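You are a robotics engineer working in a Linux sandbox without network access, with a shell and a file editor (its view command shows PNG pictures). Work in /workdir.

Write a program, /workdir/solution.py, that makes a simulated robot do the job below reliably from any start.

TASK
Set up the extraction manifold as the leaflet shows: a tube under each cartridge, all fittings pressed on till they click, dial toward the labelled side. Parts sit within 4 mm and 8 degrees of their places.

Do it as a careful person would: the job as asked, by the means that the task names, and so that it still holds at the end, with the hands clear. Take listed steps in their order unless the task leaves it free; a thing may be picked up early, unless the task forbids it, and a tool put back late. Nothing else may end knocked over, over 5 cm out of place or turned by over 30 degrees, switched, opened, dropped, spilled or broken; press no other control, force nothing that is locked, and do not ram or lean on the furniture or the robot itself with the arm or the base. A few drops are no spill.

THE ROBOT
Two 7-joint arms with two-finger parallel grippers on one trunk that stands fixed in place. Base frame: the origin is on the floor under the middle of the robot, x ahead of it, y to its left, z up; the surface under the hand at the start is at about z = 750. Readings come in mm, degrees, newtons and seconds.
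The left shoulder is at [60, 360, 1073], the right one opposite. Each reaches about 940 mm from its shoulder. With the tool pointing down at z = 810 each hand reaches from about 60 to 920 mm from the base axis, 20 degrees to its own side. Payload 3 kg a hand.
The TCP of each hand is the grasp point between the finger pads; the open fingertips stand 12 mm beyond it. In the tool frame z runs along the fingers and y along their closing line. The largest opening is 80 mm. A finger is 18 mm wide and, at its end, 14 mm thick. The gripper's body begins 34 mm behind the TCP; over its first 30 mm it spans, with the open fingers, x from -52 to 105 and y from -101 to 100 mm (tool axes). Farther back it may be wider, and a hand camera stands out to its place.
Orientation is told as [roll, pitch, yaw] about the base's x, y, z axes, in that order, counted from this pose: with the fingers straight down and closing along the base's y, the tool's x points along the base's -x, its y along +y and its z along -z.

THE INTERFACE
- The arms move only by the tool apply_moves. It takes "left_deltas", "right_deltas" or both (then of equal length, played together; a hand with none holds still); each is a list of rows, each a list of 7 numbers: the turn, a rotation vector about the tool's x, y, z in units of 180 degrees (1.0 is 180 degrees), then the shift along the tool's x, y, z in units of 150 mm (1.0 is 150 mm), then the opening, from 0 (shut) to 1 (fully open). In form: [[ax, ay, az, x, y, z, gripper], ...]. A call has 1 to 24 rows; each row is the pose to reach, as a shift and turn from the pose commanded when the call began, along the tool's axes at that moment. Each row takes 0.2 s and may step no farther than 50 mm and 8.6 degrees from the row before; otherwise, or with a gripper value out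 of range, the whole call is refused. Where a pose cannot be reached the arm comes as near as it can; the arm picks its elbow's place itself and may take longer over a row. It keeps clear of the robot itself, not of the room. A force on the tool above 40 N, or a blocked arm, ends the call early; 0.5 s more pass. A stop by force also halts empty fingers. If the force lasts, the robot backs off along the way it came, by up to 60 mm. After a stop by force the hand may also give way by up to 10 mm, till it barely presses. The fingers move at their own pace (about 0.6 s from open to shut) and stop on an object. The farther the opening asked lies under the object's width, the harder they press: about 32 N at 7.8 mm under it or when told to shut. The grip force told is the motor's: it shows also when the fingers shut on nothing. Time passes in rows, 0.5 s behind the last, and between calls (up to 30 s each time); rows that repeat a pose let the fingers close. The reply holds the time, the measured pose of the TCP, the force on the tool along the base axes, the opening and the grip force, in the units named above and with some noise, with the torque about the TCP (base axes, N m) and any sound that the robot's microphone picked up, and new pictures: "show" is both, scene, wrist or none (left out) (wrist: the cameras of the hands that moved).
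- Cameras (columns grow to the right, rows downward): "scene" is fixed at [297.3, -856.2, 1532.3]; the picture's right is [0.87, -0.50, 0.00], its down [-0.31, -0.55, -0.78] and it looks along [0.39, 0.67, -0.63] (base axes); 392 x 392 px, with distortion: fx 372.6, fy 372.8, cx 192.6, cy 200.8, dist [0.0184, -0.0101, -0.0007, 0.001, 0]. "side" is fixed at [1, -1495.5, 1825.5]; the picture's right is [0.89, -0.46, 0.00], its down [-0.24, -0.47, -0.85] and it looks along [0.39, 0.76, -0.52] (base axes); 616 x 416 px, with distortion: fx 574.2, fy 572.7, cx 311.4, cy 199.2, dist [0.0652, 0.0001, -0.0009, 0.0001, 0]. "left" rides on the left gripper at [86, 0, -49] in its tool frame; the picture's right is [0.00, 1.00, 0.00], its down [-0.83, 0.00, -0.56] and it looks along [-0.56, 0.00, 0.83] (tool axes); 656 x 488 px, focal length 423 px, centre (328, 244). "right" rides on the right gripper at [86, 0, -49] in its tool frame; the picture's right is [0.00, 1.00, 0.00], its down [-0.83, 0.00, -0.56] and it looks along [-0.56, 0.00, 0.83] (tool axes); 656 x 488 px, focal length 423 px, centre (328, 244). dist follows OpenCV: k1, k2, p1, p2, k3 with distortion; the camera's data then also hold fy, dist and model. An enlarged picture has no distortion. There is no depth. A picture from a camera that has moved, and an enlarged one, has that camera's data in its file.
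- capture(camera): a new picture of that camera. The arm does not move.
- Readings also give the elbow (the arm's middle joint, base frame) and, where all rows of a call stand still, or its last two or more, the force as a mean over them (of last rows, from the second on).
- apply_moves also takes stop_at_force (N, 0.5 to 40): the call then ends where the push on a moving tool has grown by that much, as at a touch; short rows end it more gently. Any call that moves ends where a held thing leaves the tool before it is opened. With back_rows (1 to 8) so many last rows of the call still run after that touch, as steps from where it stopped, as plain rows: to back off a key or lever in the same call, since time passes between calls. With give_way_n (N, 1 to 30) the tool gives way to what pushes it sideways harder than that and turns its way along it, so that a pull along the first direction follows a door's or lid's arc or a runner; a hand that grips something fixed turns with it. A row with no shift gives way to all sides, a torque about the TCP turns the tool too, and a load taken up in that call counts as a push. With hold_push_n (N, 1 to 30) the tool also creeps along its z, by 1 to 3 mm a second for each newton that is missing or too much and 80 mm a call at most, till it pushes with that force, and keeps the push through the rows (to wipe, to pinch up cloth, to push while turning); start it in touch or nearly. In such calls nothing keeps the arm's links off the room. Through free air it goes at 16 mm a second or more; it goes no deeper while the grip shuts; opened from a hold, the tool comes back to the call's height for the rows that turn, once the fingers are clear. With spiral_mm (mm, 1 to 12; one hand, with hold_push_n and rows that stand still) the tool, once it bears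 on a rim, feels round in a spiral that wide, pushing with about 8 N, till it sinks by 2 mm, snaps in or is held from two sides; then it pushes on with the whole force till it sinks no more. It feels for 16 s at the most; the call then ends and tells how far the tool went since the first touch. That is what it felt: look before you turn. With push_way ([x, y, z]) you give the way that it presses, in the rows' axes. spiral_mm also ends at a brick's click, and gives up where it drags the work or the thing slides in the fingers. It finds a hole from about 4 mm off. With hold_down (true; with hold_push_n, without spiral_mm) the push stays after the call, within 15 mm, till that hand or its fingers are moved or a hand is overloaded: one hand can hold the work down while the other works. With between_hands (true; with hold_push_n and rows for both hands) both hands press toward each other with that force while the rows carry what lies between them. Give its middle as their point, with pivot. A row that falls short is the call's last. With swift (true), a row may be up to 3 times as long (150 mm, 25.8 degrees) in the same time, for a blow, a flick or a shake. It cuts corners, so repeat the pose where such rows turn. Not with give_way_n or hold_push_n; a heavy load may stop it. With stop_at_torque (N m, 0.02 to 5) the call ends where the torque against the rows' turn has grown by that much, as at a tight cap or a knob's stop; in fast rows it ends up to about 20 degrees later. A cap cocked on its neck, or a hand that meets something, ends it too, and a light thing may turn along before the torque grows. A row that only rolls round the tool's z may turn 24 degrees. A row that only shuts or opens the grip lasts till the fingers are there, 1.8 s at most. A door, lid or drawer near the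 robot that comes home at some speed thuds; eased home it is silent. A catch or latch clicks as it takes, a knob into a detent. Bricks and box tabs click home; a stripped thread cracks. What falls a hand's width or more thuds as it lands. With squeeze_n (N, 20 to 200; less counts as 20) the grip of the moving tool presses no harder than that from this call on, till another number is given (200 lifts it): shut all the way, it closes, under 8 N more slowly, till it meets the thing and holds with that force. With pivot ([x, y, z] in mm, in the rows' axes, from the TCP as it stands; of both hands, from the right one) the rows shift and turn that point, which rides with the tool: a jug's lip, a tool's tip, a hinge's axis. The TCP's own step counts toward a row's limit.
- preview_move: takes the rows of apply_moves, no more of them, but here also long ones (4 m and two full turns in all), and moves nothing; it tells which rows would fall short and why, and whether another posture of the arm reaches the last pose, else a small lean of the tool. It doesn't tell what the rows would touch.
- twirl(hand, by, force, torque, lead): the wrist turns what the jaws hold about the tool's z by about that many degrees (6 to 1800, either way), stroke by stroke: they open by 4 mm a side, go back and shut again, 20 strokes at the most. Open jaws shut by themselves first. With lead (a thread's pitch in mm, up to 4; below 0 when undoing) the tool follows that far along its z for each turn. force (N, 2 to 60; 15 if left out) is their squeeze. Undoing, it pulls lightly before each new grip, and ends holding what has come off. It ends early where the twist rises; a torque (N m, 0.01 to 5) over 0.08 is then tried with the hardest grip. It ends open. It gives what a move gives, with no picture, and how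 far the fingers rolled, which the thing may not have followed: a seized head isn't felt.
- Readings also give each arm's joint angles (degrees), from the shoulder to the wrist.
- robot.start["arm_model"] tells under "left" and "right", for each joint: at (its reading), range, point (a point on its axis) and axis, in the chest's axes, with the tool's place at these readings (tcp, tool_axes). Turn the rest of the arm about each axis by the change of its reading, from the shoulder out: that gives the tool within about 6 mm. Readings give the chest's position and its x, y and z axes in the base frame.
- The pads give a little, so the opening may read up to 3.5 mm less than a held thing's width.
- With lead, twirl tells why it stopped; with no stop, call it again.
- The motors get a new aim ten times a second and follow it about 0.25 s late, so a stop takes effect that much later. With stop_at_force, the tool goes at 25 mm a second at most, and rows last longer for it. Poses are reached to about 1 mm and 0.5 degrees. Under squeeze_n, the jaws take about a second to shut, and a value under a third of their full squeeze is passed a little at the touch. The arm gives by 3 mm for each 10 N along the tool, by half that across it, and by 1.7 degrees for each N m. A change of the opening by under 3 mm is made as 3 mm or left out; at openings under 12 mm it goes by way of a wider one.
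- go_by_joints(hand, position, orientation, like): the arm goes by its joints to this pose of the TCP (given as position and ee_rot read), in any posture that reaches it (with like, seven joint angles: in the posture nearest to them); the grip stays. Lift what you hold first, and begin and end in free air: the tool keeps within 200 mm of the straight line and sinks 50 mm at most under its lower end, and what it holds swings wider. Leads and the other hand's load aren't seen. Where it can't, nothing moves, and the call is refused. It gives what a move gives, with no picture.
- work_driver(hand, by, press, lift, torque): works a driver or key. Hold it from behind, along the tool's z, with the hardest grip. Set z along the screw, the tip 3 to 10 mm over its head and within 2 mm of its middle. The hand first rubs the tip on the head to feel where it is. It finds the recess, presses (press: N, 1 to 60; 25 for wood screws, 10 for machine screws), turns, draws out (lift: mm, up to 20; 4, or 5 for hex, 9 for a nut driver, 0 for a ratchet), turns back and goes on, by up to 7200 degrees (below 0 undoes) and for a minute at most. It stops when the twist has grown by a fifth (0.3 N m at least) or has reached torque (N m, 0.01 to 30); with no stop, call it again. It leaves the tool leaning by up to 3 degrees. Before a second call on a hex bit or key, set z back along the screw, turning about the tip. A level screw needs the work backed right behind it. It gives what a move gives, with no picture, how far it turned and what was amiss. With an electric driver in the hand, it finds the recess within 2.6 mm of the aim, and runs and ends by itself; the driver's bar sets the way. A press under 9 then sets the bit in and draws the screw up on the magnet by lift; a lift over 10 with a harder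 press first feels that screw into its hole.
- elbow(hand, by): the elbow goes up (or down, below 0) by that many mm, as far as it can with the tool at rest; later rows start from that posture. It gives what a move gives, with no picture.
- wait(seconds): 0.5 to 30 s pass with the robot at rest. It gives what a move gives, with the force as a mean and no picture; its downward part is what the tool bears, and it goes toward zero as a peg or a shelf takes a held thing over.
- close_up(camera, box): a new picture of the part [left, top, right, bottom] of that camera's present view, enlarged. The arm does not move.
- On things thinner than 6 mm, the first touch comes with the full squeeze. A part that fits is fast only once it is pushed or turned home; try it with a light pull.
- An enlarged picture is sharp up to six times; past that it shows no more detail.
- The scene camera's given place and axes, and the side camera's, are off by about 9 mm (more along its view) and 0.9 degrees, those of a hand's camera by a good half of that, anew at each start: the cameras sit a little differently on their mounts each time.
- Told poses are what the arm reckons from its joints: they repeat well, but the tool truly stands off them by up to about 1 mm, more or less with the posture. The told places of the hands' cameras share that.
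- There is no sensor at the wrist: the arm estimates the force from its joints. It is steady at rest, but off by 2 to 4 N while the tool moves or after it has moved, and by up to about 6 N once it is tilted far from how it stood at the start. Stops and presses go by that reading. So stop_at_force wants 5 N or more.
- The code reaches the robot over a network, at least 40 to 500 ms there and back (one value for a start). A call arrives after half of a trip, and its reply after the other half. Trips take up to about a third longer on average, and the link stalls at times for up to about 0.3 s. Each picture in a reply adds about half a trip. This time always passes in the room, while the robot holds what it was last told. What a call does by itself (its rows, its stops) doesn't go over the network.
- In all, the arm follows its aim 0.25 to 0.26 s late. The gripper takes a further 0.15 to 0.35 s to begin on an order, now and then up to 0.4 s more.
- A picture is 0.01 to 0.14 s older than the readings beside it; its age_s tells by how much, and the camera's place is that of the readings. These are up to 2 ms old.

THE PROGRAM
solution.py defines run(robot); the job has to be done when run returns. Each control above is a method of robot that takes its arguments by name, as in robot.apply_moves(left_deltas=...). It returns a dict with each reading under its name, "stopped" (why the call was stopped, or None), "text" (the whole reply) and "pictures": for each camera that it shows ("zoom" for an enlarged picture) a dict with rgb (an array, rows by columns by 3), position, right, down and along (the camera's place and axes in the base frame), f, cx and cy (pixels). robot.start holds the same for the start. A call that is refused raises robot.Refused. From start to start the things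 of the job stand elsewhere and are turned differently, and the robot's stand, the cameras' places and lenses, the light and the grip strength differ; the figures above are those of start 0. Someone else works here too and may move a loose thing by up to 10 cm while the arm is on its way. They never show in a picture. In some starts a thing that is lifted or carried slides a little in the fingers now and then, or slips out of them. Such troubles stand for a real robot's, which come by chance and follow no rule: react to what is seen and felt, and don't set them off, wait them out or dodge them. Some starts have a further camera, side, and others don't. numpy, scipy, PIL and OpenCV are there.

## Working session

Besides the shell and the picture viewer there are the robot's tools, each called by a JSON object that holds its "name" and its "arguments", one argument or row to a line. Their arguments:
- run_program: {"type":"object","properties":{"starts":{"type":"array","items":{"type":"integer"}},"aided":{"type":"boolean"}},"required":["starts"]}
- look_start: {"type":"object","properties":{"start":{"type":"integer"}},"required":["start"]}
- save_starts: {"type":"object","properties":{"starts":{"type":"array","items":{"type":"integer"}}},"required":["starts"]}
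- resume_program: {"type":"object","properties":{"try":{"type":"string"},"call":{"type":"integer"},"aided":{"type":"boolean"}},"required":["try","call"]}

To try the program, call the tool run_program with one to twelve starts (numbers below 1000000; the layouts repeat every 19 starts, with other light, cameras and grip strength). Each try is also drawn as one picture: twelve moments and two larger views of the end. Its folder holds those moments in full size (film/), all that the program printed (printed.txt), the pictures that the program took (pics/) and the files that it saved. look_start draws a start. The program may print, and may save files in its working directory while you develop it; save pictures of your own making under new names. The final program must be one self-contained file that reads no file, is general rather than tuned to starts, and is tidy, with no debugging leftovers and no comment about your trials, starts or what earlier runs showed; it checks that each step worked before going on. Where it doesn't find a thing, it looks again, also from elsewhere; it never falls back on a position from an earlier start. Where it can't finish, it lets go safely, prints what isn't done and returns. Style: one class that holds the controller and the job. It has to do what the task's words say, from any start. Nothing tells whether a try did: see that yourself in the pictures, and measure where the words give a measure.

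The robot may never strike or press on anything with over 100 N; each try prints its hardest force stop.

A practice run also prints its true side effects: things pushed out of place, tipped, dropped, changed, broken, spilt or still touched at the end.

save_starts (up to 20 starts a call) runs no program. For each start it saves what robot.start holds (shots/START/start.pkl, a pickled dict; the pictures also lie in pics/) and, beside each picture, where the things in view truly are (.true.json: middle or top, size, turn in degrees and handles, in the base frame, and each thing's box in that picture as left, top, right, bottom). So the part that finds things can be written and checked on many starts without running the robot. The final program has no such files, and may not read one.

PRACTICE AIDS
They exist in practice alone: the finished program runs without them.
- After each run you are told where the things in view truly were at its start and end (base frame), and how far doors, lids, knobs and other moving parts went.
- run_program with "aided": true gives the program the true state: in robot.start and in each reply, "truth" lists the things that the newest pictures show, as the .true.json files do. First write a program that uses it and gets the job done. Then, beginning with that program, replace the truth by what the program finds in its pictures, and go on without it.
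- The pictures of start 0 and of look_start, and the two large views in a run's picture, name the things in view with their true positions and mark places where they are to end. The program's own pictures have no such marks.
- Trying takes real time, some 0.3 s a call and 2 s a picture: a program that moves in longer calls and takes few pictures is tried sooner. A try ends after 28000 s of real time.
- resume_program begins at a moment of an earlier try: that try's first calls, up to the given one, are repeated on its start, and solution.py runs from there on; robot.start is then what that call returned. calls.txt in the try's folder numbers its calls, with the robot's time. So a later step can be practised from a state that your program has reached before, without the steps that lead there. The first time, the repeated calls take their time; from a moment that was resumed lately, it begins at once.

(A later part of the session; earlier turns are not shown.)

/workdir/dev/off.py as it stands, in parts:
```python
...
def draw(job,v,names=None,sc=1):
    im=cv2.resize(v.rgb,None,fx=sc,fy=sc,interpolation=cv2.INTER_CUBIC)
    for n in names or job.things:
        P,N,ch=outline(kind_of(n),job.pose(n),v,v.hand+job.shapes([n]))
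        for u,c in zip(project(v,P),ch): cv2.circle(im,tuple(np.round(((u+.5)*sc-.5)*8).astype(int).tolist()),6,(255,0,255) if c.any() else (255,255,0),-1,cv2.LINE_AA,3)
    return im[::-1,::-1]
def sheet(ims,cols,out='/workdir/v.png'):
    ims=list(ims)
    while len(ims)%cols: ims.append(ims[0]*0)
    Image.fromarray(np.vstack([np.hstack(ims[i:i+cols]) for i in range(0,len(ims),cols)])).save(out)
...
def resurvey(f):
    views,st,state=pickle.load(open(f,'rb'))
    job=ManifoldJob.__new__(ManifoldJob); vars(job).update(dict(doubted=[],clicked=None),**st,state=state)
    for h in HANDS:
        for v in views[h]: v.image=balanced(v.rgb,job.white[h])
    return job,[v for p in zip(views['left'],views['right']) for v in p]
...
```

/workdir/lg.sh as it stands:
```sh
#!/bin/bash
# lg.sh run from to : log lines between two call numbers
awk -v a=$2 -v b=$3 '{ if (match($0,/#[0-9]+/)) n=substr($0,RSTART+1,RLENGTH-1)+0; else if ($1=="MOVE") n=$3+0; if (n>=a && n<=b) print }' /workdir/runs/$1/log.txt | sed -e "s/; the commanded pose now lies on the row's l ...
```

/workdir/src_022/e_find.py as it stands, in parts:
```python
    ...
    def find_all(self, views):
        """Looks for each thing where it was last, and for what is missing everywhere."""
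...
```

View /workdir/v.png

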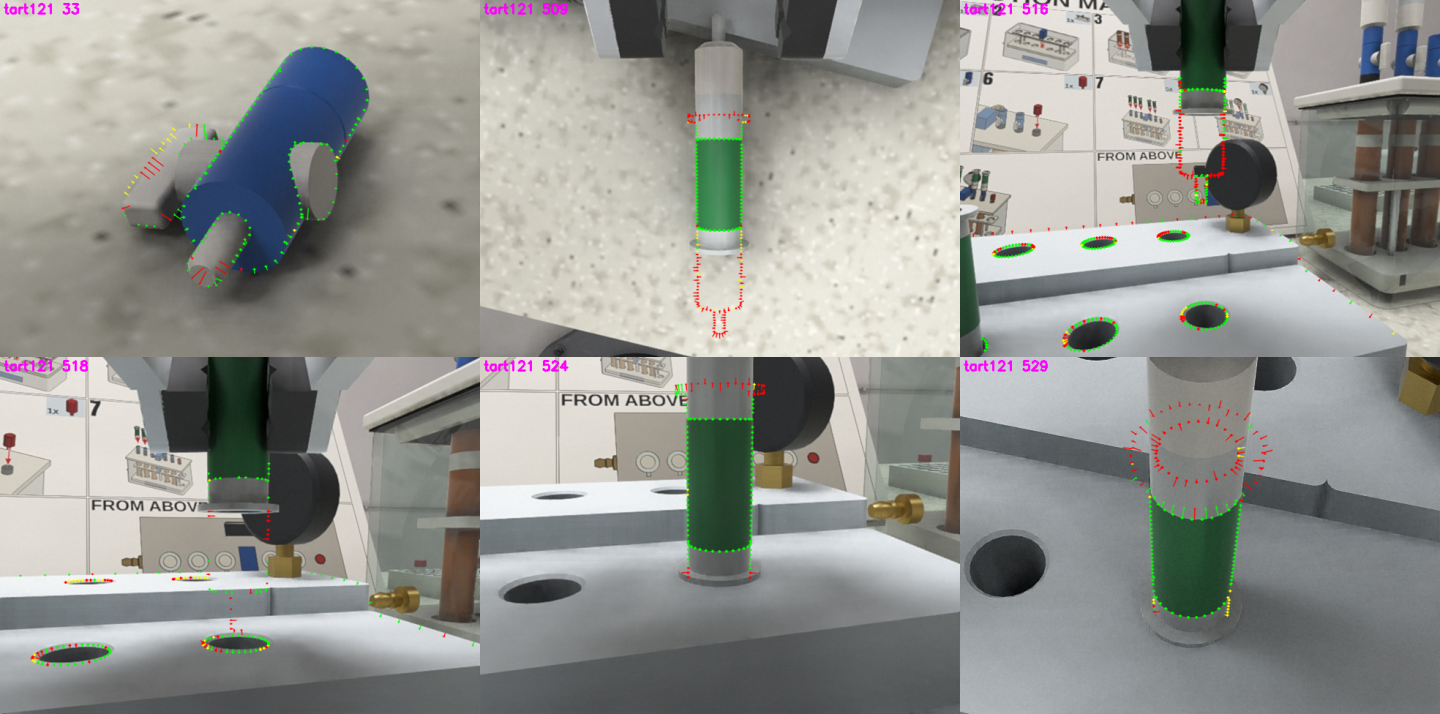

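```bash
cd /workdir; export OMP_NUM_THREADS=1; W=170 ./lg.sh 022_start113 214 226 | grep -v joints; W=170 ./lg.sh 022_start113 432 444 | grep -v joints; grep found runs/022_start113/log.txt | cut -c1-100; ls runs/022_start113/survey*; cat > t87.py <<'E'
exec(open('/workdir/dev/off.py').read())
job,V=resurvey(sys.argv[1]); job.find_all(V)
sheet([np.ascontiguousarray(draw(job,V[int(k)])) for k in sys.argv[2:]],2)
E
python t87.py runs/022_start113/survey0457.pkl 0 2 4 6 2>&1 | tail -1
```

```text
 #214 t344 r n4 p[ 747.3 -277.3 901.5] F[ 1.1 -1.3 0. ] o30.0 g0 
 fit v215 tube 0.76 d[-0.3 -0.3 0.3] r[-0. 0. 0.1]
MOVE call 215 t344 step 6: gauge 1 left -1/-16>-60/-16 to rack [134.3 2. 34. ] cost 3.9 
 #216 t355 r n4 sw p[ 747.5 -277.5 1026.1] F[ 1.4 -0.3 -0.5] o30.0 g0 
 #217 t358 r go_by n0 p[ 330.4 -519.7 1099.9] F[ 1.3 -1.1 0.3] o30.0 g0 
 #218 t358 r n1 sw p[ 329.5 -520. 1099.5] F[ 1.8 -1. -0.4] o30.0 g0 
 #219 t363 l n20 sw p[781. -11.9 887.1] F[0.3 1.1 2. ] o52.2 g0 
 fit v220 gauge 0.83 d[ 0.2 -0.2 -0.5] r[-0.1 0. 1. ]
 #221 t365 l n3 p[790. -13.8 852.6] F[0.3 1.1 2.1] o52.2 g0 
 #222 t366 l n5 {F10} p[796.9 -13.5 829.3] F[0.2 0.7 1.8] o52.2 g0 
 #223 t368 l n1 p[796.9 -13.6 829.2] F[0.2 0.6 1.9] o40.7 g36 
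 #224 t370 l n11 sw p[796.4 -12. 874. ] F[0. 0.7 5.2] o0.0 g26 stopped in row 6: the held thing left the tool {'T': [0.0, -0.08, 0.05]}
TROUBLE step 6 call 224 the left arm was stopped on its way: stopped in row 6: the held thing left the tool; the commanded
 #225 t371 l n1 p[796.4 -12.2 874. ] F[0. 0.6 5.4] o0.0 g26 {'T': [0.02, -0.08, 0.06]}
 #226 t376 l n22 sw p[ 329.2 477.5 1100.5] F[1.3 0.2 2.1] o0.0 g26 
 #432 t728 r n1 p[581.1 16.2 762.3] F[ 1.5 -1.4 0.8] o33.7 g0 
 #433 t730 r n4 p[580.8 16.3 807.1] F[-1.4 0.5 -1.1] o34.0 g0 
 fit v434 stopcock 0.86 d[ 0.3 -0.1 -0.1] r[0.2 2.9 0. ]
MOVE call 434 t730 step 11: stopcock 4 left -98/51>-34/-39 to rack [0. 0. 5.] cost 1.0 
 #435 t735 r n19 sw p[ 329.7 -520.2 1099.4] F[ 0.3 -0.2 -1. ] o34.0 g0 
 #436 t740 l n19 sw p[574.2 -29.7 803.2] F[0.2 1. 1.7] o21.8 g0 
 fit v437 stopcock 0.80 d[ 0.3 0.4 -0. ] r[-0.1 0.1 0.1]
 #438 t742 l n3 p[578.3 -2.5 781. ] F[-0.4 -0.5 2.2] o21.8 g0 
 #439 t743 l n5 {F10} p[581.8 16.7 765.5] F[-0.7 -1.3 2. ] o21.8 g0 
 #440 t744 l n1 p[581.7 16.5 765.6] F[-1. -0.2 1. ] o10.7 g37 
 #441 t747 l n9 sw p[ 581. 17.2 1076.2] F[ 0.2 -0.5 0.3] o10.7 g37 
 #442 t748 l go_by n0 p[ 585.4 8.1 1061.7] F[-0.2 -0.9 1.3] o0.0 g30 stopped: the held thing left the tool {'heard': 'thud'}
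TROUBLE step 11 call 442 the left arm was stopped on its way: stopped: the held thing left the tool; the commanded pose is 
 #443 t749 l n1 p[ 584.9 7.7 1061.8] F[-0.2 0.2 3.3] o0.0 g29 
 #444 t750 l n3 sw p[ 585.5 8. 1092.3] F[-1.2 -0.1 0.6] o0.0 g29 
  found {'tube': 5, 'cartridge': 5, 'stopcock': 5, 'plug': 1, 'gauge': 1, 'rack': 1, 'tank': 1, 'lid
  found {'tube': 5, 'cartridge': 5, 'stopcock': 5, 'plug': 1, 'gauge': 1, 'rack': 1, 'tank': 1, 'lid
  found {'tube': 5, 'cartridge': 5, 'stopcock': 5, 'plug': 1, 'gauge': 0, 'rack': 1, 'tank': 1, 'lid
  found {'tube': 5, 'cartridge': 5, 'stopcock': 5, 'plug': 1, 'gauge': 0, 'rack': 1, 'tank': 1, 'lid
  found {'tube': 5, 'cartridge': 5, 'stopcock': 5, 'plug': 1, 'gauge': 0, 'rack': 1, 'tank': 1, 'lid
  found {'tube': 5, 'cartridge': 5, 'stopcock': 4, 'plug': 1, 'gauge': 0, 'rack': 1, 'tank': 1, 'lid
runs/022_start113/survey0063.pkl
runs/022_start113/survey0238.pkl
runs/022_start113/survey0328.pkl
runs/022_start113/survey0389.pkl
runs/022_start113/survey0458.pkl
FileNotFoundError: [Errno 2] No such file or directory: 'runs/022_start113/survey0457.pkl'
```

```bash
cd /workdir; export OMP_NUM_THREADS=1; python t87.py runs/022_start113/survey0458.pkl 0 2 4 6 2>&1 | tail -1
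```

```text
(no output)
```

View /workdir/v.png

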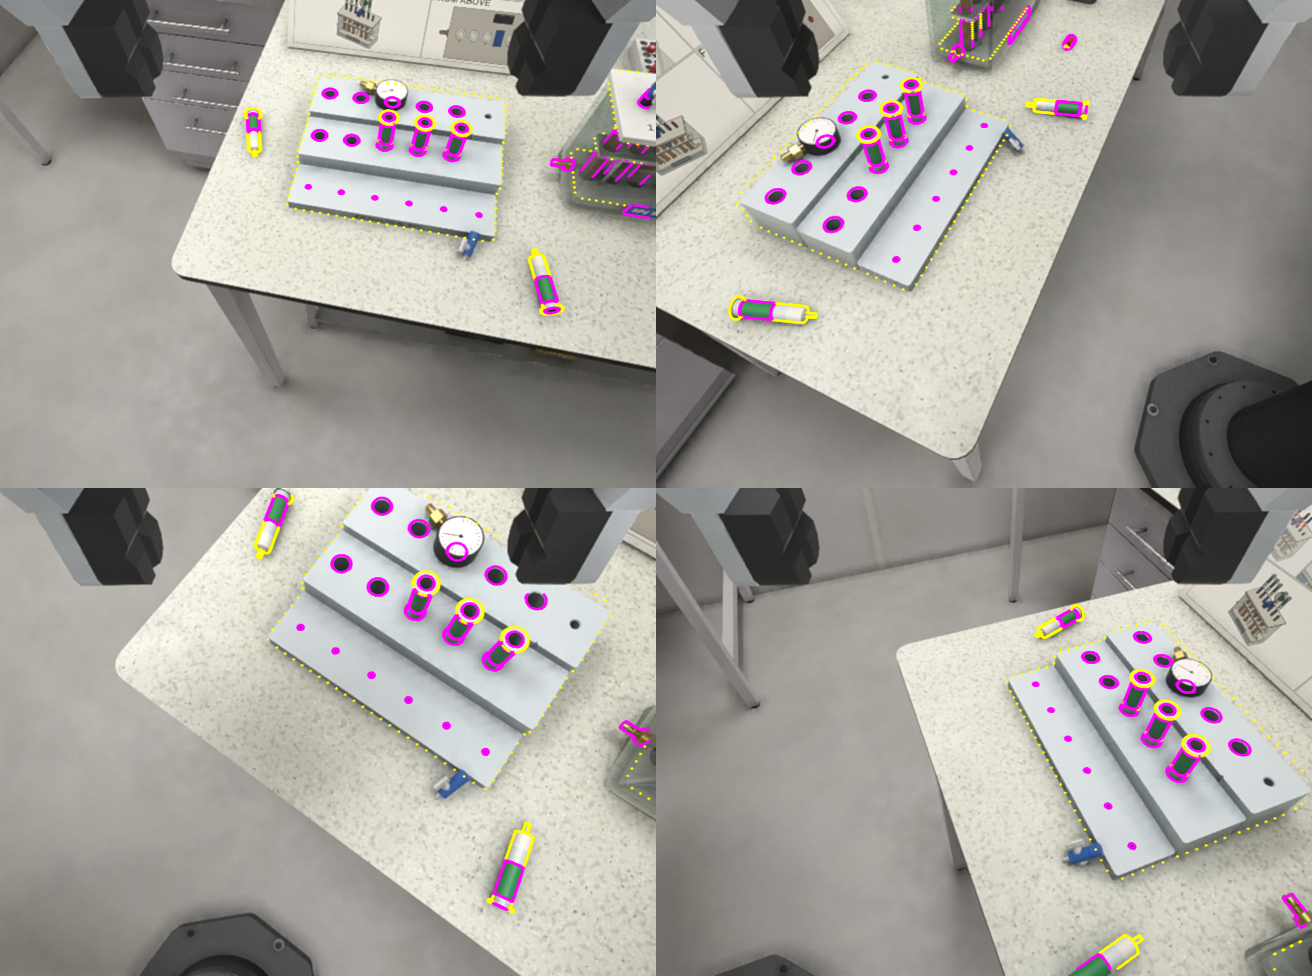

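```bash
cd /workdir; sed -n '/def swing/,/def park/p' src_019/d_class.py | tail -52; for f in runs/022_*/log.txt; do awk '/go_by n0/{ if ($0 ~ /g(2[0-9]|3[0-9]|4[0-9])/) h++; else e++ } /^MOVE/{m++} END{printf "%d/%d/%d ", h,e,m}' $f; done; echo; grep -h "left the tool" runs/0{17,19,22}_*/log.txt | grep -v TROUBLE | cut -c1-150
```

```text
        except self.robot.Refused as refusal:
            halfway = (self.joints(hand) + posture) / 2
            return self.swing(hand, halfway, halvings - 1) or self.swing(hand, posture, halvings - 1) if halvings else str(refusal)
        return self.state['stopped']

    def body(self, hand):
        """Balls that cover the hand and what it holds, in the tool frame."""
        loads = [cover(moved(self.things[name][1], SHAPES[kind_of(name)]), 12) for name in self.held_by(hand)]
        return loads + hand_balls(round(max(self.opening[hand], self.state[hand + '_opening'])))

    def overhead(self, hand, tool, posture, height):
        """The tool pose taken up to a height, drawn toward the shoulder as far as the reach asks, and its posture."""
        arm = self.arms[hand]
        inward = unit(carry(arm.chest, arm.point[0])[:2] - tool[:2, 3])
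        tools = np.array([frame(*inward * pull, max(0, height - tool[2, 3])) @ tool
                          for pull in (0, 15, 30, 50, 80, 120, -40, -80)])
        joints, reached = nearest_postures(arm, tools, [posture] * len(tools))
        return tools[reached.argmax()], joints[reached.argmax()]

    def way(self, hand, start, goal, posture):
        """Tool poses and postures that lead from over the start to over the goal, as low as is clear of all things."""
        body, solids = self.body(hand), self.obstacles()
        for height in np.arange(min(start[2, 3], goal[2, 3]), 1230, 25):
            up, first = self.overhead(hand, start, self.joints(hand), height)
            over, last = self.overhead(hand, goal, posture, height)
            length = gap(up, over)[0] + 2.5 * np.abs(last - first).max()
            places, _, tools = chain(self.arms[hand], np.linspace(first, last, int(length / 25) + 2))
            if all(room_at(tool, at, body, solids, 18) >= 18 for tool, at in zip(tools, places)):
                break
        return up, over, first, last

    def travel(self, hand, goal, lift=0):
        """Goes straight up by `lift`, then over everything to the goal."""
        arm, now = self.arms[hand], self.pose(hand)
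        (posture,), _ = postures(arm, goal[None])
        start = raised(now, lift)
        up, over, first, last = self.way(hand, start, goal, posture)
        rise = (glide(now, start, 30, 6) if lift else []) + glide(start, up, 60, 12) + [up]
        if abs(last[2] - first[2]) < 25 and abs(last[4] - first[4]) < 35:
            rows = int(max(gap(up, over)[0] / 55, np.abs(last - first).max() / 11)) + 1
            shares = np.arange(1, rows + 1) / rows
            across = list(chain(arm, first + np.outer(shares ** 2 * (3 - 2 * shares), last - first))[2][:-1])
            stop = self.play({hand: rise + across + [over, over] + glide(over, goal, 45, 12)}, swift=True)
        else:
            stop = (self.play({hand: rise}, swift=True) or self.swing(hand, last)
                    or self.move(hand, goal, 45))
        if not stop and np.any(np.greater(gap(self.pose(hand), goal), (8, 3))):
            stop = self.move(hand, raised(self.pose(hand), 50)) or self.swing(hand, last) or self.move(hand, goal)
        if stop:
            raise RuntimeError(f'the {hand} arm was stopped on its way: {stop}')

    def park(self, hand):
21/19/30 10/20/38 11/19/36 6/17/24 21/23/34 16/19/34 25/22/39 20/32/42 18/15/33 10/30/49 11/16/36 12/19/36 
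   #428 t718 r apply n23 {'swift': True} p[ 742.8 -229.3  946.9] F[0.7 0.3 0.5] o0.0 g25 stopped in row 23 (right hand): the held thing left the tool 
   #224 t392 r apply n14 {'swift': True} p[ 584.7 -567.6  980.2] F[ 3.1 -0.1  1.6] o0.0 g24 stopped in row 5 (right hand): the held thing left the too
   #391 t748 r go_by n0  p[393.4 190.2 852.8] F[ 1.  -1.8 -0.8] o0.0 g24 stopped (right hand): the held thing left the tool {'stops so far': '1, the h
   #500 t919 r apply n15 {'swift': True} p[749.4 -65.2 995.8] F[ 1.  -1.4  0.7] o0.0 g32 stopped in row 6 (right hand): the held thing left the tool 
   #132 t206 l apply n10 {'swift': True} p[ 377.1 -129.5  875.2] F[ 3.2  0.1 -1.3] o0.0 g27 stopped in row 6 (left hand): the held thing left the tool
   #177 t283 l apply n10 {'swift': True} p[797.4 109.1 961.6] F[-0.7 -0.1  1. ] o0.0 g23 stopped in row 5 (left hand): the held thing left the tool 
   #125 t217 r apply n15 {'swift': True} p[ 526.7 -577.9  971.3] F[-1.  -0.8 -0.1] o0.0 g32 stopped in row 5 (right hand): the held thing left the too
   #224 t370 l apply n11 {'swift': True} p[796.4 -12.  874. ] F[0.  0.7 5.2] o0.0 g26 stopped in row 6 (left hand): the held thing left the tool {'T':
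   #442 t748 l go_by n0  p[ 585.4    8.1 1061.7] F[-0.2 -0.9  1.3] o0.0 g30 stopped (left hand): the held thing left the tool {'heard': 'thud'}
TEXT ['heard: thud', 'stopped (left hand): the held thing left the tool; the commanded pose is now the measured one']
   #278 t464 l apply n9 {'swift': True} p[ 610.6  208.4 1075.6] F[-2.4  1.7 -0.5] o0.0 g33 stopped in row 9 (left hand): the held thing left the tool 
TEXT ['heard: thud', 'stopped in row 9 (left hand): the held thing left the tool; the commanded pose is now the measured one']
```

```bash
cd /workdir; ls; wc -l src/*.py; cat mk.sh; cat dev/x_hook.py; cat src/a_shapes.py
```

```text
__pycache__
dev
e1.py
e2.py
e3.py
e4.py
e5.py
e6.py
ed.py
lg.sh
ls_truth.py
m_side0.png
m_side1.png
mk.sh
mont.py
o1.txt
o2.txt
o3.txt
o4.txt
o5.txt
o6.txt
o7.txt
pics
runs
shots
solution.py
src
src_017
src_019
src_022
start0
t1.py
t10.py
t11.py
t12.py
t13.py
t14.py
t15.py
t16.py
t17.py
t18.py
t19.py
t2.py
t20.py
t21.py
t22.py
t23.py
t24.py
t25.py
t3.py
t30.py
t31.py
t32.py
t33.py
t34.py
t4.py
t40.py
t41.py
t42.py
t43.py
t44.py
t5.py
t50.py
t51.py
t52.py
t53.py
t54.py
t55.py
t56.py
t57.py
t58.py
t59.py
t6.py
t60.py
t61.py
t62.py
t63.py
t64.py
t65.py
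t66.py
t7.py
t70.py
t71.py
t72.py
t73.py
t74.py
t75.py
t76.py
t8.py
t80.py
t81.py
t82.py
t83.py
t84.py
t85.py
t86.py
t87.py
t9.py
truth_all.txt
v.png
v0.png
v2.png
v3.png
v5.png
vv.py
  220 src/a_shapes.py
  295 src/b_vision.py
  162 src/c_arm.py
  247 src/d_class.py
  139 src/e_find.py
  205 src/f_plan.py
  288 src/g_work.py
 1556 total
#!/bin/bash
# mk.sh [state.pkl] : development build
cd /workdir; cat src/*.py dev/${HOOK:-x_hook.py} > solution.py
python - "$1" <<'P'
import sys,base64,zlib
f=sys.argv[1]
open('/workdir/solution.py','a').write('RESUME = %r\n'%(base64.b64encode(zlib.compress(open(f,'rb').read())).decode() if f else ''))
P
python -m py_compile solution.py

# ================= development hook
import sys, pickle, base64, zlib, time, traceback
from PIL import Image
np.set_printoptions(suppress=True, precision=1, linewidth=200)
DEV = SimpleNamespace(calls=0, pics=0, job=None, move=0, quiet=False, skip=False, troubles=0, most=5, watch=0, truth='')
_print = print
def print(*a):
    _print(*a, file=open('log.txt', 'a'))
    if str(a[0]).startswith(('DONE', 'FAILED', 'TROUBLE')): _print(*a)
def _tl(T):
    y, p, r = Rotation.from_matrix((T @ DOWN)[:3, :3]).as_euler('ZYX', degrees=True)
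    return '%.0f/%.0f' % (y, p) + ('r%.0f' % r if abs(r) > 3 else '')
class Spy:
    def __init__(self, robot):
        self.robot, self.start, self.Refused = robot, robot.start, robot.Refused
    def __getattr__(self, what):
        def call(**kw):
            try: r = getattr(self.robot, what)(**kw)
            except self.Refused as e:
                print('      refused', what, str(e)[:100], np.array(kw.get('like', 0))); raise
            DEV.calls += 1
            if what in ('capture', 'close_up', 'preview_move'): return r
            hand = kw.get('hand') or ('left' if 'left_deltas' in kw else 'right')
            opts = {k: v for k, v in kw.items() if 'deltas' not in k and k not in ('hand', 'position', 'orientation', 'like')}
            extra = {k: v for k, v in r.items() if not k.startswith(('left', 'right', 'chest', 'stopped')) and k not in ('pictures', 'text', 'time_s', 'stopped', 'truth')}
            if DEV.watch and what == 'go_by_joints' or DEV.watch > 1:
                Image.fromarray(self.robot.close_up(camera='scene', box=[96, 96, 330, 330])['pictures']['zoom']['rgb']).save('w%03d.jpg' % DEV.calls)
            if what == 'go_by_joints': print('      joints', np.array(r[hand + '_joint angles']), 'asked', np.array(kw['like']))
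            if abs(r[hand + '_ft_force'][2]) > 3.9: extra['T'] = r[hand + '_torque']
            print('   #%d t%.0f %s %s n%d %s p%s F%s o%.1f g%.0f %s %s' % (DEV.calls, r['time_s'], hand[0], what[:5], len(kw.get(hand + '_deltas', ())), opts or '', np.array(r[hand + '_position']),
                  np.array(r[hand + '_ft_force']), r[hand + '_opening'], r[hand + '_grip_force'], (r['stopped'] or '').replace('the force on the tool changed by as much as was asked', 'FORCE').replace('; the commanded pose is now the measured one', '')[:150], extra or ''))
            if DEV.truth:
                t = self.robot.capture(camera='scene')['truth']
                print('      truth', [(e['name'][-9:], *np.round(e['middle'], 1).tolist()) for e in (t['things'] if isinstance(t, dict) else t) if DEV.truth in e['name']])
            if 'hold_push_n' in kw or 'click' in r['text'] or 'thud' in r['text']: print('TEXT', repr([l for l in r['text'].split('\n') if not l.startswith(('left', 'right', 'chest', 'time_s'))]))
            return r
        return call
_fit = fit
def fit(kind, pose, views, others, slack, reaches=(4, 2, 1.2, 1.2), axes=None):
    p, sc = _fit(kind, pose, views, others, slack, reaches, axes)
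    record(kind, pose, p, sc, views, others, slack, reaches, axes)
    return p, sc
def record(kind, pose, p, sc, views, others, slack, reaches=(4, 2, 1.2, 1.2), axes=None):
    if hasattr(views[-1], 'fits') and not DEV.quiet:
        views = views[-1:]
        views[0].fits.append(dict(kind=kind, before=pose, pose=p, score=sc, others=others, slack=slack, reaches=reaches, axes=axes))
        print('  fit v%d %s %.2f d%s r%s' % (views[0].number, kind, sc, p[:3, 3] - pose[:3, 3], untwist(p @ inv(pose))[3:]))
        pickle.dump({k: v for k, v in vars(views[0]).items() if k not in ('image', 'rgb')}, open('v%03d.pkl' % views[0].number, 'wb'))
_best_fit = best_fit
def best_fit(kind, poses, *how):
    DEV.quiet = True
    p, sc = _best_fit(kind, poses, *how)
    DEV.quiet = False
    record(kind, poses[0], p, sc, *how)
    return p, sc
def report(self, trouble):
    print('TROUBLE step %d call %d' % (len(self.placed), DEV.calls), str(trouble)[:110])
    DEV.troubles += 1
    if DEV.troubles > DEV.most: raise KeyboardInterrupt('too many')
ManifoldJob.report = report
_survey = ManifoldJob.survey
def survey(self):
    if DEV.skip: return
    _survey(self)
    print('  found', {k: sum(kind_of(n) == k for n in self.things) for k in [*NEEDED, *STANDING]})
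ManifoldJob.survey = survey
_free = ManifoldJob.free_hand
def free_hand(self):
    if not DEV.skip: _free(self)
ManifoldJob.free_hand = free_hand
_overview = ManifoldJob.overview
def overview(self):
    views = _overview(self)
    if self.surveys:
        pickle.dump(({h: [SimpleNamespace(**{k: x for k, x in vars(v).items() if k != 'image'}) for v in views[h]] for h in HANDS},
                     {k: v for k, v in vars(self).items() if k not in ('robot', 'state')}, {k: v for k, v in self.state.items() if k != 'pictures'}), open('survey%04d.pkl' % DEV.calls, 'wb'))
    return views
ManifoldJob.overview = overview
_look = ManifoldJob.look
def look(self, hand, points=None):
    v = _look(self, hand, points)
    if points is not None:
        v.fits, v.number, v.white, v.tool = [], DEV.calls, self.white[hand], self.pose(hand)
        Image.fromarray(v.rgb).save('v%03d.jpg' % v.number, quality=95, subsampling=0)
    return v
ManifoldJob.look = look
_plan = ManifoldJob.plan
def plan(self, step):
    DEV.skip = False
    st = {k: v for k, v in vars(self).items() if k not in ('robot', 'state')}
    pickle.dump((DEV.calls, st), open('state%04d.pkl' % DEV.calls, 'wb'))
    m = _plan(self, step)
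    print('MOVE call %d t%.0f step %d: %s %s %s>%s to %s %s cost %.1f %s' % (DEV.calls, self.state['time_s'], len(self.placed), m.name, m.hand, _tl(self.pose(m.name) @ m.grip.take),
          _tl(self.pose(m.host) @ m.seat @ m.grip.held), m.host, m.seat[:3, 3], m.cost, m.way if m.way.any() else ''))
    return m
ManifoldJob.plan = plan
def run(robot):
    job = DEV.job = ManifoldJob(Spy(robot)) if not RESUME else ManifoldJob.__new__(ManifoldJob)
    try:
        if RESUME:
            DEV.calls, st = pickle.loads(zlib.decompress(base64.b64decode(RESUME)))
            vars(job).update(st, robot=Spy(robot), state=robot.start)
            DEV.skip = True
        job.build()
        job.finish()
        print('DONE' if len(job.placed) == len(STEPS) else 'FAILED gave up step %d' % len(job.placed), 't%.0f' % job.state['time_s'])
    except BaseException as e:
        print('FAILED step', len(job.placed), repr(e)[:200], '' if isinstance(e, KeyboardInterrupt) else traceback.format_exc().splitlines()[-6:-1])
"""Sets up a solid-phase extraction manifold with two arms and their hand cameras.

Every thing is a few boxes and rods. These shapes are fitted to the edges in the
pictures, and they are the obstacles by which grips and ways are chosen. A part
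that lies on the bench is first stood up in the rack and then taken from above.

Lengths are in mm, angles in degrees, poses are 4 x 4 matrices. A thing's own frame
has its origin at its foot or tip, z up, x to its back and y toward place 1.
"""
import collections
import functools
import itertools
from types import SimpleNamespace

import cv2
import numpy as np
from scipy import ndimage
from scipy.optimize import least_squares
from scipy.spatial.transform import Rotation

BENCH = 750.0
HANDS = ('left', 'right')
PLACES = (81, 53, 25, -25, -53, -81)


# ---------------------------------------------------------------- poses

def frame(x=0.0, y=0.0, z=0.0, yaw=0.0, pitch=0.0, roll=0.0):
    pose = np.eye(4)
    if yaw or pitch or roll:
        pose[:3, :3] = Rotation.from_euler('ZYX', [yaw, pitch, roll], degrees=True).as_matrix()
    pose[:3, 3] = x, y, z
    return pose


def twist(step):
    """The pose made of a shift and a rotation vector."""
    pose = frame(*step[:3])
    pose[:3, :3] = Rotation.from_rotvec(step[3:6], degrees=True).as_matrix()
    return pose


def untwist(pose):
    return np.r_[pose[:3, 3], Rotation.from_matrix(pose[:3, :3]).as_rotvec(degrees=True)]


def gap(first, second):
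    """The distance and the angle between two poses."""
    step = untwist(inv(first) @ second)
    return norm(step[:3]), norm(step[3:])


def carry(pose, points):
    return np.asarray(points) @ pose[:3, :3].T + pose[:3, 3]


def raised(pose, height):
    return frame(z=height) @ pose


def upright(pose):
    return pose[2, 2] > 0.8


def heading(vector):
    return np.degrees(np.arctan2(vector[1], vector[0]))


def unit(vectors):
    return vectors / (norm(vectors, axis=-1, keepdims=True) + 1e-9)


inv, norm = np.linalg.inv, np.linalg.norm
DOWN = frame(pitch=180)
SIZE = np.array([656.0, 488.0])
CAMERA = frame(86, 0, -49, pitch=-34.27) @ frame(yaw=90)


# ---------------------------------------------------------------- shapes

# Blueness, greenness and darkness against the bench.
COLOURS = {'bench': (0, 0, 0), 'white': (0, 0, 0), 'grey': (0, 0, 0), 'glass': (0, 0, 0),
           'dark': (0, 0, -0.2), 'blue': (0.27, -0.05, -0.09), 'green': (0.06, 0.17, -0.12),
           'red': (-0.31, -0.165, -0.08), 'amber': (-0.22, -0.025, -0.11), 'brass': (-0.18, 0.035, -0.1)}
NAMES, TINTS = list(COLOURS), np.array(list(COLOURS.values()))


def box(colour, x, y, z, base=frame()):
    low, high = np.array([x, y, z], float).T
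    return NAMES.index(colour), False, base @ frame(*(low + high) / 2), (high - low) / 2


def rod(colour, radius, z, base=frame()):
    return NAMES.index(colour), True, base @ frame(z=np.mean(z)), np.array([radius, radius, np.ptp(z) / 2])


def hole(colour, radius, x, y, z):
    return rod(colour, radius, (z - 1, z + 0.05), frame(x, y))


def moved(pose, shape):
    return [(colour, is_rod, pose @ place, half) for colour, is_rod, place, half in shape]


RACK_SEATS = {'stopcock': [frame(0, 42 * k, 5) for k in range(6)],
              'cartridge': [frame(68, 42 * k, 4) for k in range(1, 6)],
              'tube': [frame(134.3, 42 * k, 4) for k in range(1, 6)],
              'gauge': [frame(134.3, 2, 34)]}
RACK_SEATS['plug'] = RACK_SEATS['stopcock']

# The first solid of a shape is the mark by which it is spotted.
SHAPES = {
    'stopcock': [rod('blue', 5.8, (8, 36.8)), rod('white', 1.9, (0.3, 8)), rod('white', 4.2, (-9, 7), frame(z=17, pitch=90)),
                 box('white', (-14, -9.2), (-1.7, 1.7), (9.2, 24.8))],
    'plug': [rod('red', 6, (8, 25.6)), rod('red', 1.9, (0.3, 8))],
    'cartridge': [rod('green', 7.7, (39, 69)), rod('white', 7.7, (11, 39)), rod('white', 7.7, (69, 75)),
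                  rod('white', 10.5, (75, 76.5)), rod('white', 1.9, (0.3, 11)), hole('dark', 6.5, 0, 0, 76.5)],
    'tube': [rod('amber', 7.75, (5, 81)), rod('white', 7.9, (81, 89.2)), rod('amber', 7.75, (89.2, 99.3)), rod('amber', 5, (0, 5))],
    'gauge': [rod('dark', 20.9, (-8.8, 8.8), frame(z=45, pitch=90)), rod('white', 18.9, (-9, -8), frame(z=45, pitch=90)),
              rod('brass', 7, (10, 17.5)), rod('brass', 4.5, (17.5, 25)), rod('brass', 4, (0, 10))],
    'carrier': [box('blue', (-10.5, 10.5), (-6.7, 6.7), (64, 101.2)), box('white', (-17, 17), (-94.7, 94.7), (58.5, 63.2)),
                box('white', (-39.5, 39.5), (-96.7, 96.7), (10, 11.2)), box('glass', (-39.5, 39.5), (-97, 97), (0, 10))],
    'lid': [box('blue', (-15.2, 15.2), (-8.2, 8.2), (19, 41)), box('white', (-50, 50), (-107.4, 107.4), (9.8, 17.3)),
            box('white', (-41, 41), (-98, 98), (0, 9.8)), rod('brass', 8.8, (18, 30.5), frame(37)),
            *(rod('dark', 5.9, (18.2, 27.4), frame(y=y)) for y in PLACES)],
    'tank': [box('blue', (-47.6, -47.5), (-40, 40), (11.6, 30.4)),
             rod('brass', 6.7, (104.9, 111), frame(z=30, roll=-90)), rod('brass', 3.7, (111, 126.6), frame(z=30, roll=-90)),
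             *(box('glass', x, (-105, 105), (0, 122)) for x in ((-47.5, -42.5), (42.5, 47.5))),
             *(box('glass', (-47.5, 47.5), y, (0, 122)) for y in ((-105, -100), (100, 105)))],
    'rack': [box('grey', (-27, 33), (-19.5, 231), (0, 13)), box('grey', (33, 98), (-19.5, 231), (0, 33.5)),
             box('grey', (98, 170), (-19.5, 231), (0, 44)),
             *(hole('dark', 2.4, *seat[:2, 3], 13) for seat in RACK_SEATS['stopcock']),
             *(hole('dark', 9, *seat[:2, 3], 33.5) for seat in RACK_SEATS['cartridge']),
             *(hole('dark', 9, *seat[:2, 3], 44) for seat in RACK_SEATS['tube'])],
}
SHAPES['filled rack'] = [rod(colour, 7.75, z, seat) for seat in RACK_SEATS['tube'] for colour, z in
                         (('amber', (40, 81)), ('white', (81, 89)), ('amber', (89, 99.5)))] + SHAPES['rack']

# Behind the rack stand the leaflet and other people's things: the arms keep out of there.
KEEP_OUT = [box('glass', (0, 600), (-1500, 1500), (0, 700), frame(224, pitch=16))]


def hand_shape(opening):
    """The gripper and its camera in the tool frame; the pads come first."""
    fingers = [box(colour, (-x, x), sorted(side * (opening / 2 + np.array(y))), z)
               for colour, x, y, z in (('dark', 9, (0, 14), (-6.5, 12)), ('grey', 10, (3, 20), (-20, -6.5)),
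                                       ('grey', 10.5, (9, 25), (-34, -20))) for side in (-1, 1)]
    return fingers + [box('white', (-20, 20), (-95, 95), (-42, -34)), box('white', (-28, 28), (-101, 101), (-110, -42)),
                      box('white', (-52, -28), (-18, 18), (-83, -49)),
                      box('dark', (0, 66), (-8, 8), (-5.5, 5.5), frame(26, 0, -91, pitch=-22)),
                      box('dark', (-12, 12), (-12, 12), (-25, -1), CAMERA)]


def stack(shape):
    colour, is_rod, pose, half = map(np.array, zip(*shape))
    return SimpleNamespace(colour=colour, is_rod=is_rod, turn=pose[:, :3, :3], middle=pose[:, :3, 3], half=half)


def skin(shape, step):
    """Points all over the surface of a shape."""
    points = []
    for _, is_rod, pose, half in shape:
        grid = np.array(list(itertools.product(*(np.linspace(-h, h, int(np.ceil(2 * h / step)) + 1) for h in half))))
        grid = grid[(np.abs(grid) > half - 1e-6).any(1)]
        if is_rod:
            grid[:, :2] *= np.minimum(1, half[0] / (norm(grid[:, :2], axis=1, keepdims=True) + 1e-9))
        points.append(carry(pose, grid))
    return np.vstack(points)


def cover(shape, step, radius=0):
    """Balls (x, y, z, radius) on the surface of a shape."""
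    points = skin(shape, step)
    return np.c_[points, np.full(len(points), radius)]


@functools.lru_cache(maxsize=None)
def hand_balls(opening):
    """Groups of balls that cover the hand. Those of the pads are hollow: they may come a little nearer to things."""
    shape = hand_shape(opening)
    wrist = np.array([[0, 0, -125, 52], [0, 0, -165, 52], [0, 0, -210, 55], [0, 0, -250, 45], [0, -58, -132, 32.0]])
    return [cover(shape[:2], 5, -2), cover(shape[2:6], 7.5), cover(shape[-2:], 6), cover(shape[6:-2], 9), wrist]


def room_around(pose, balls, solids, most):
    """The least distance from the balls to the solids and (but for hollow balls) to the bench, told up to `most`."""
    points, radii = carry(pose, balls[:, :3]), balls[:, 3]
    room = min(most, (points[:, 2] - radii).min() - BENCH) if radii[0] >= 0 else most
    extent = np.einsum('mij,mj->mi', np.abs(solids.turn), solids.half) + most + radii.max()
    for k in np.flatnonzero(((solids.middle + extent > points.min(0)) & (solids.middle - extent < points.max(0))).all(1)):
        local = (points - solids.middle[k]) @ solids.turn[k]
        beyond = np.abs(local) - solids.half[k]
        if solids.is_rod[k]:
            beyond = np.c_[np.hypot(local[:, 0], local[:, 1]) - solids.half[k, 0], beyond[:, 2]]
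        outside = np.maximum(beyond, 0)
        distance = np.sqrt(np.einsum('ni,ni->n', outside, outside))
        room = min(room, (np.where(distance > 0, distance, -1) - radii).min())
        if room < 0:
            break
    return room


def cast(solids, eye, points):
    """For the rays from the eye through the points: the first solid met and how far off it is."""
    rays, away = unit(points - eye), eye - solids.middle
    close = (away ** 2 - solids.half ** 2).sum(1) < (rays @ away.T) ** 2
    ray, solid = np.nonzero(close & (solids.colour != NAMES.index('glass')))
    origin, half = np.einsum('mji,mj->im', solids.turn, away)[:, solid], solids.half[solid].T
    way = np.einsum('pji,pj->ip', solids.turn[solid], rays[ray]) + 1e-12
    ends = (-half - origin) / way, (half - origin) / way
    near, far = np.minimum(*ends), np.maximum(*ends)
    a, b = (way[:2] ** 2).sum(0), (origin[:2] * way[:2]).sum(0)
    square = b * b - a * ((origin[:2] ** 2).sum(0) - half[0] ** 2)
    root = np.sign(square) * np.sqrt(np.abs(square))
    enter = np.maximum(near[2], np.where(solids.is_rod[solid], (-b - root) / a, near[:2].max(0)))
    leave = np.minimum(far[2], np.where(solids.is_rod[solid], (-b + root) / a, far[:2].min(0)))
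    depth = np.full(close.shape, np.inf)
    depth[ray, solid] = np.where((enter < leave) & (enter > 0), enter, np.inf)
    return np.where(depth.min(1) < np.inf, depth.argmin(1), -1), depth.min(1)
```

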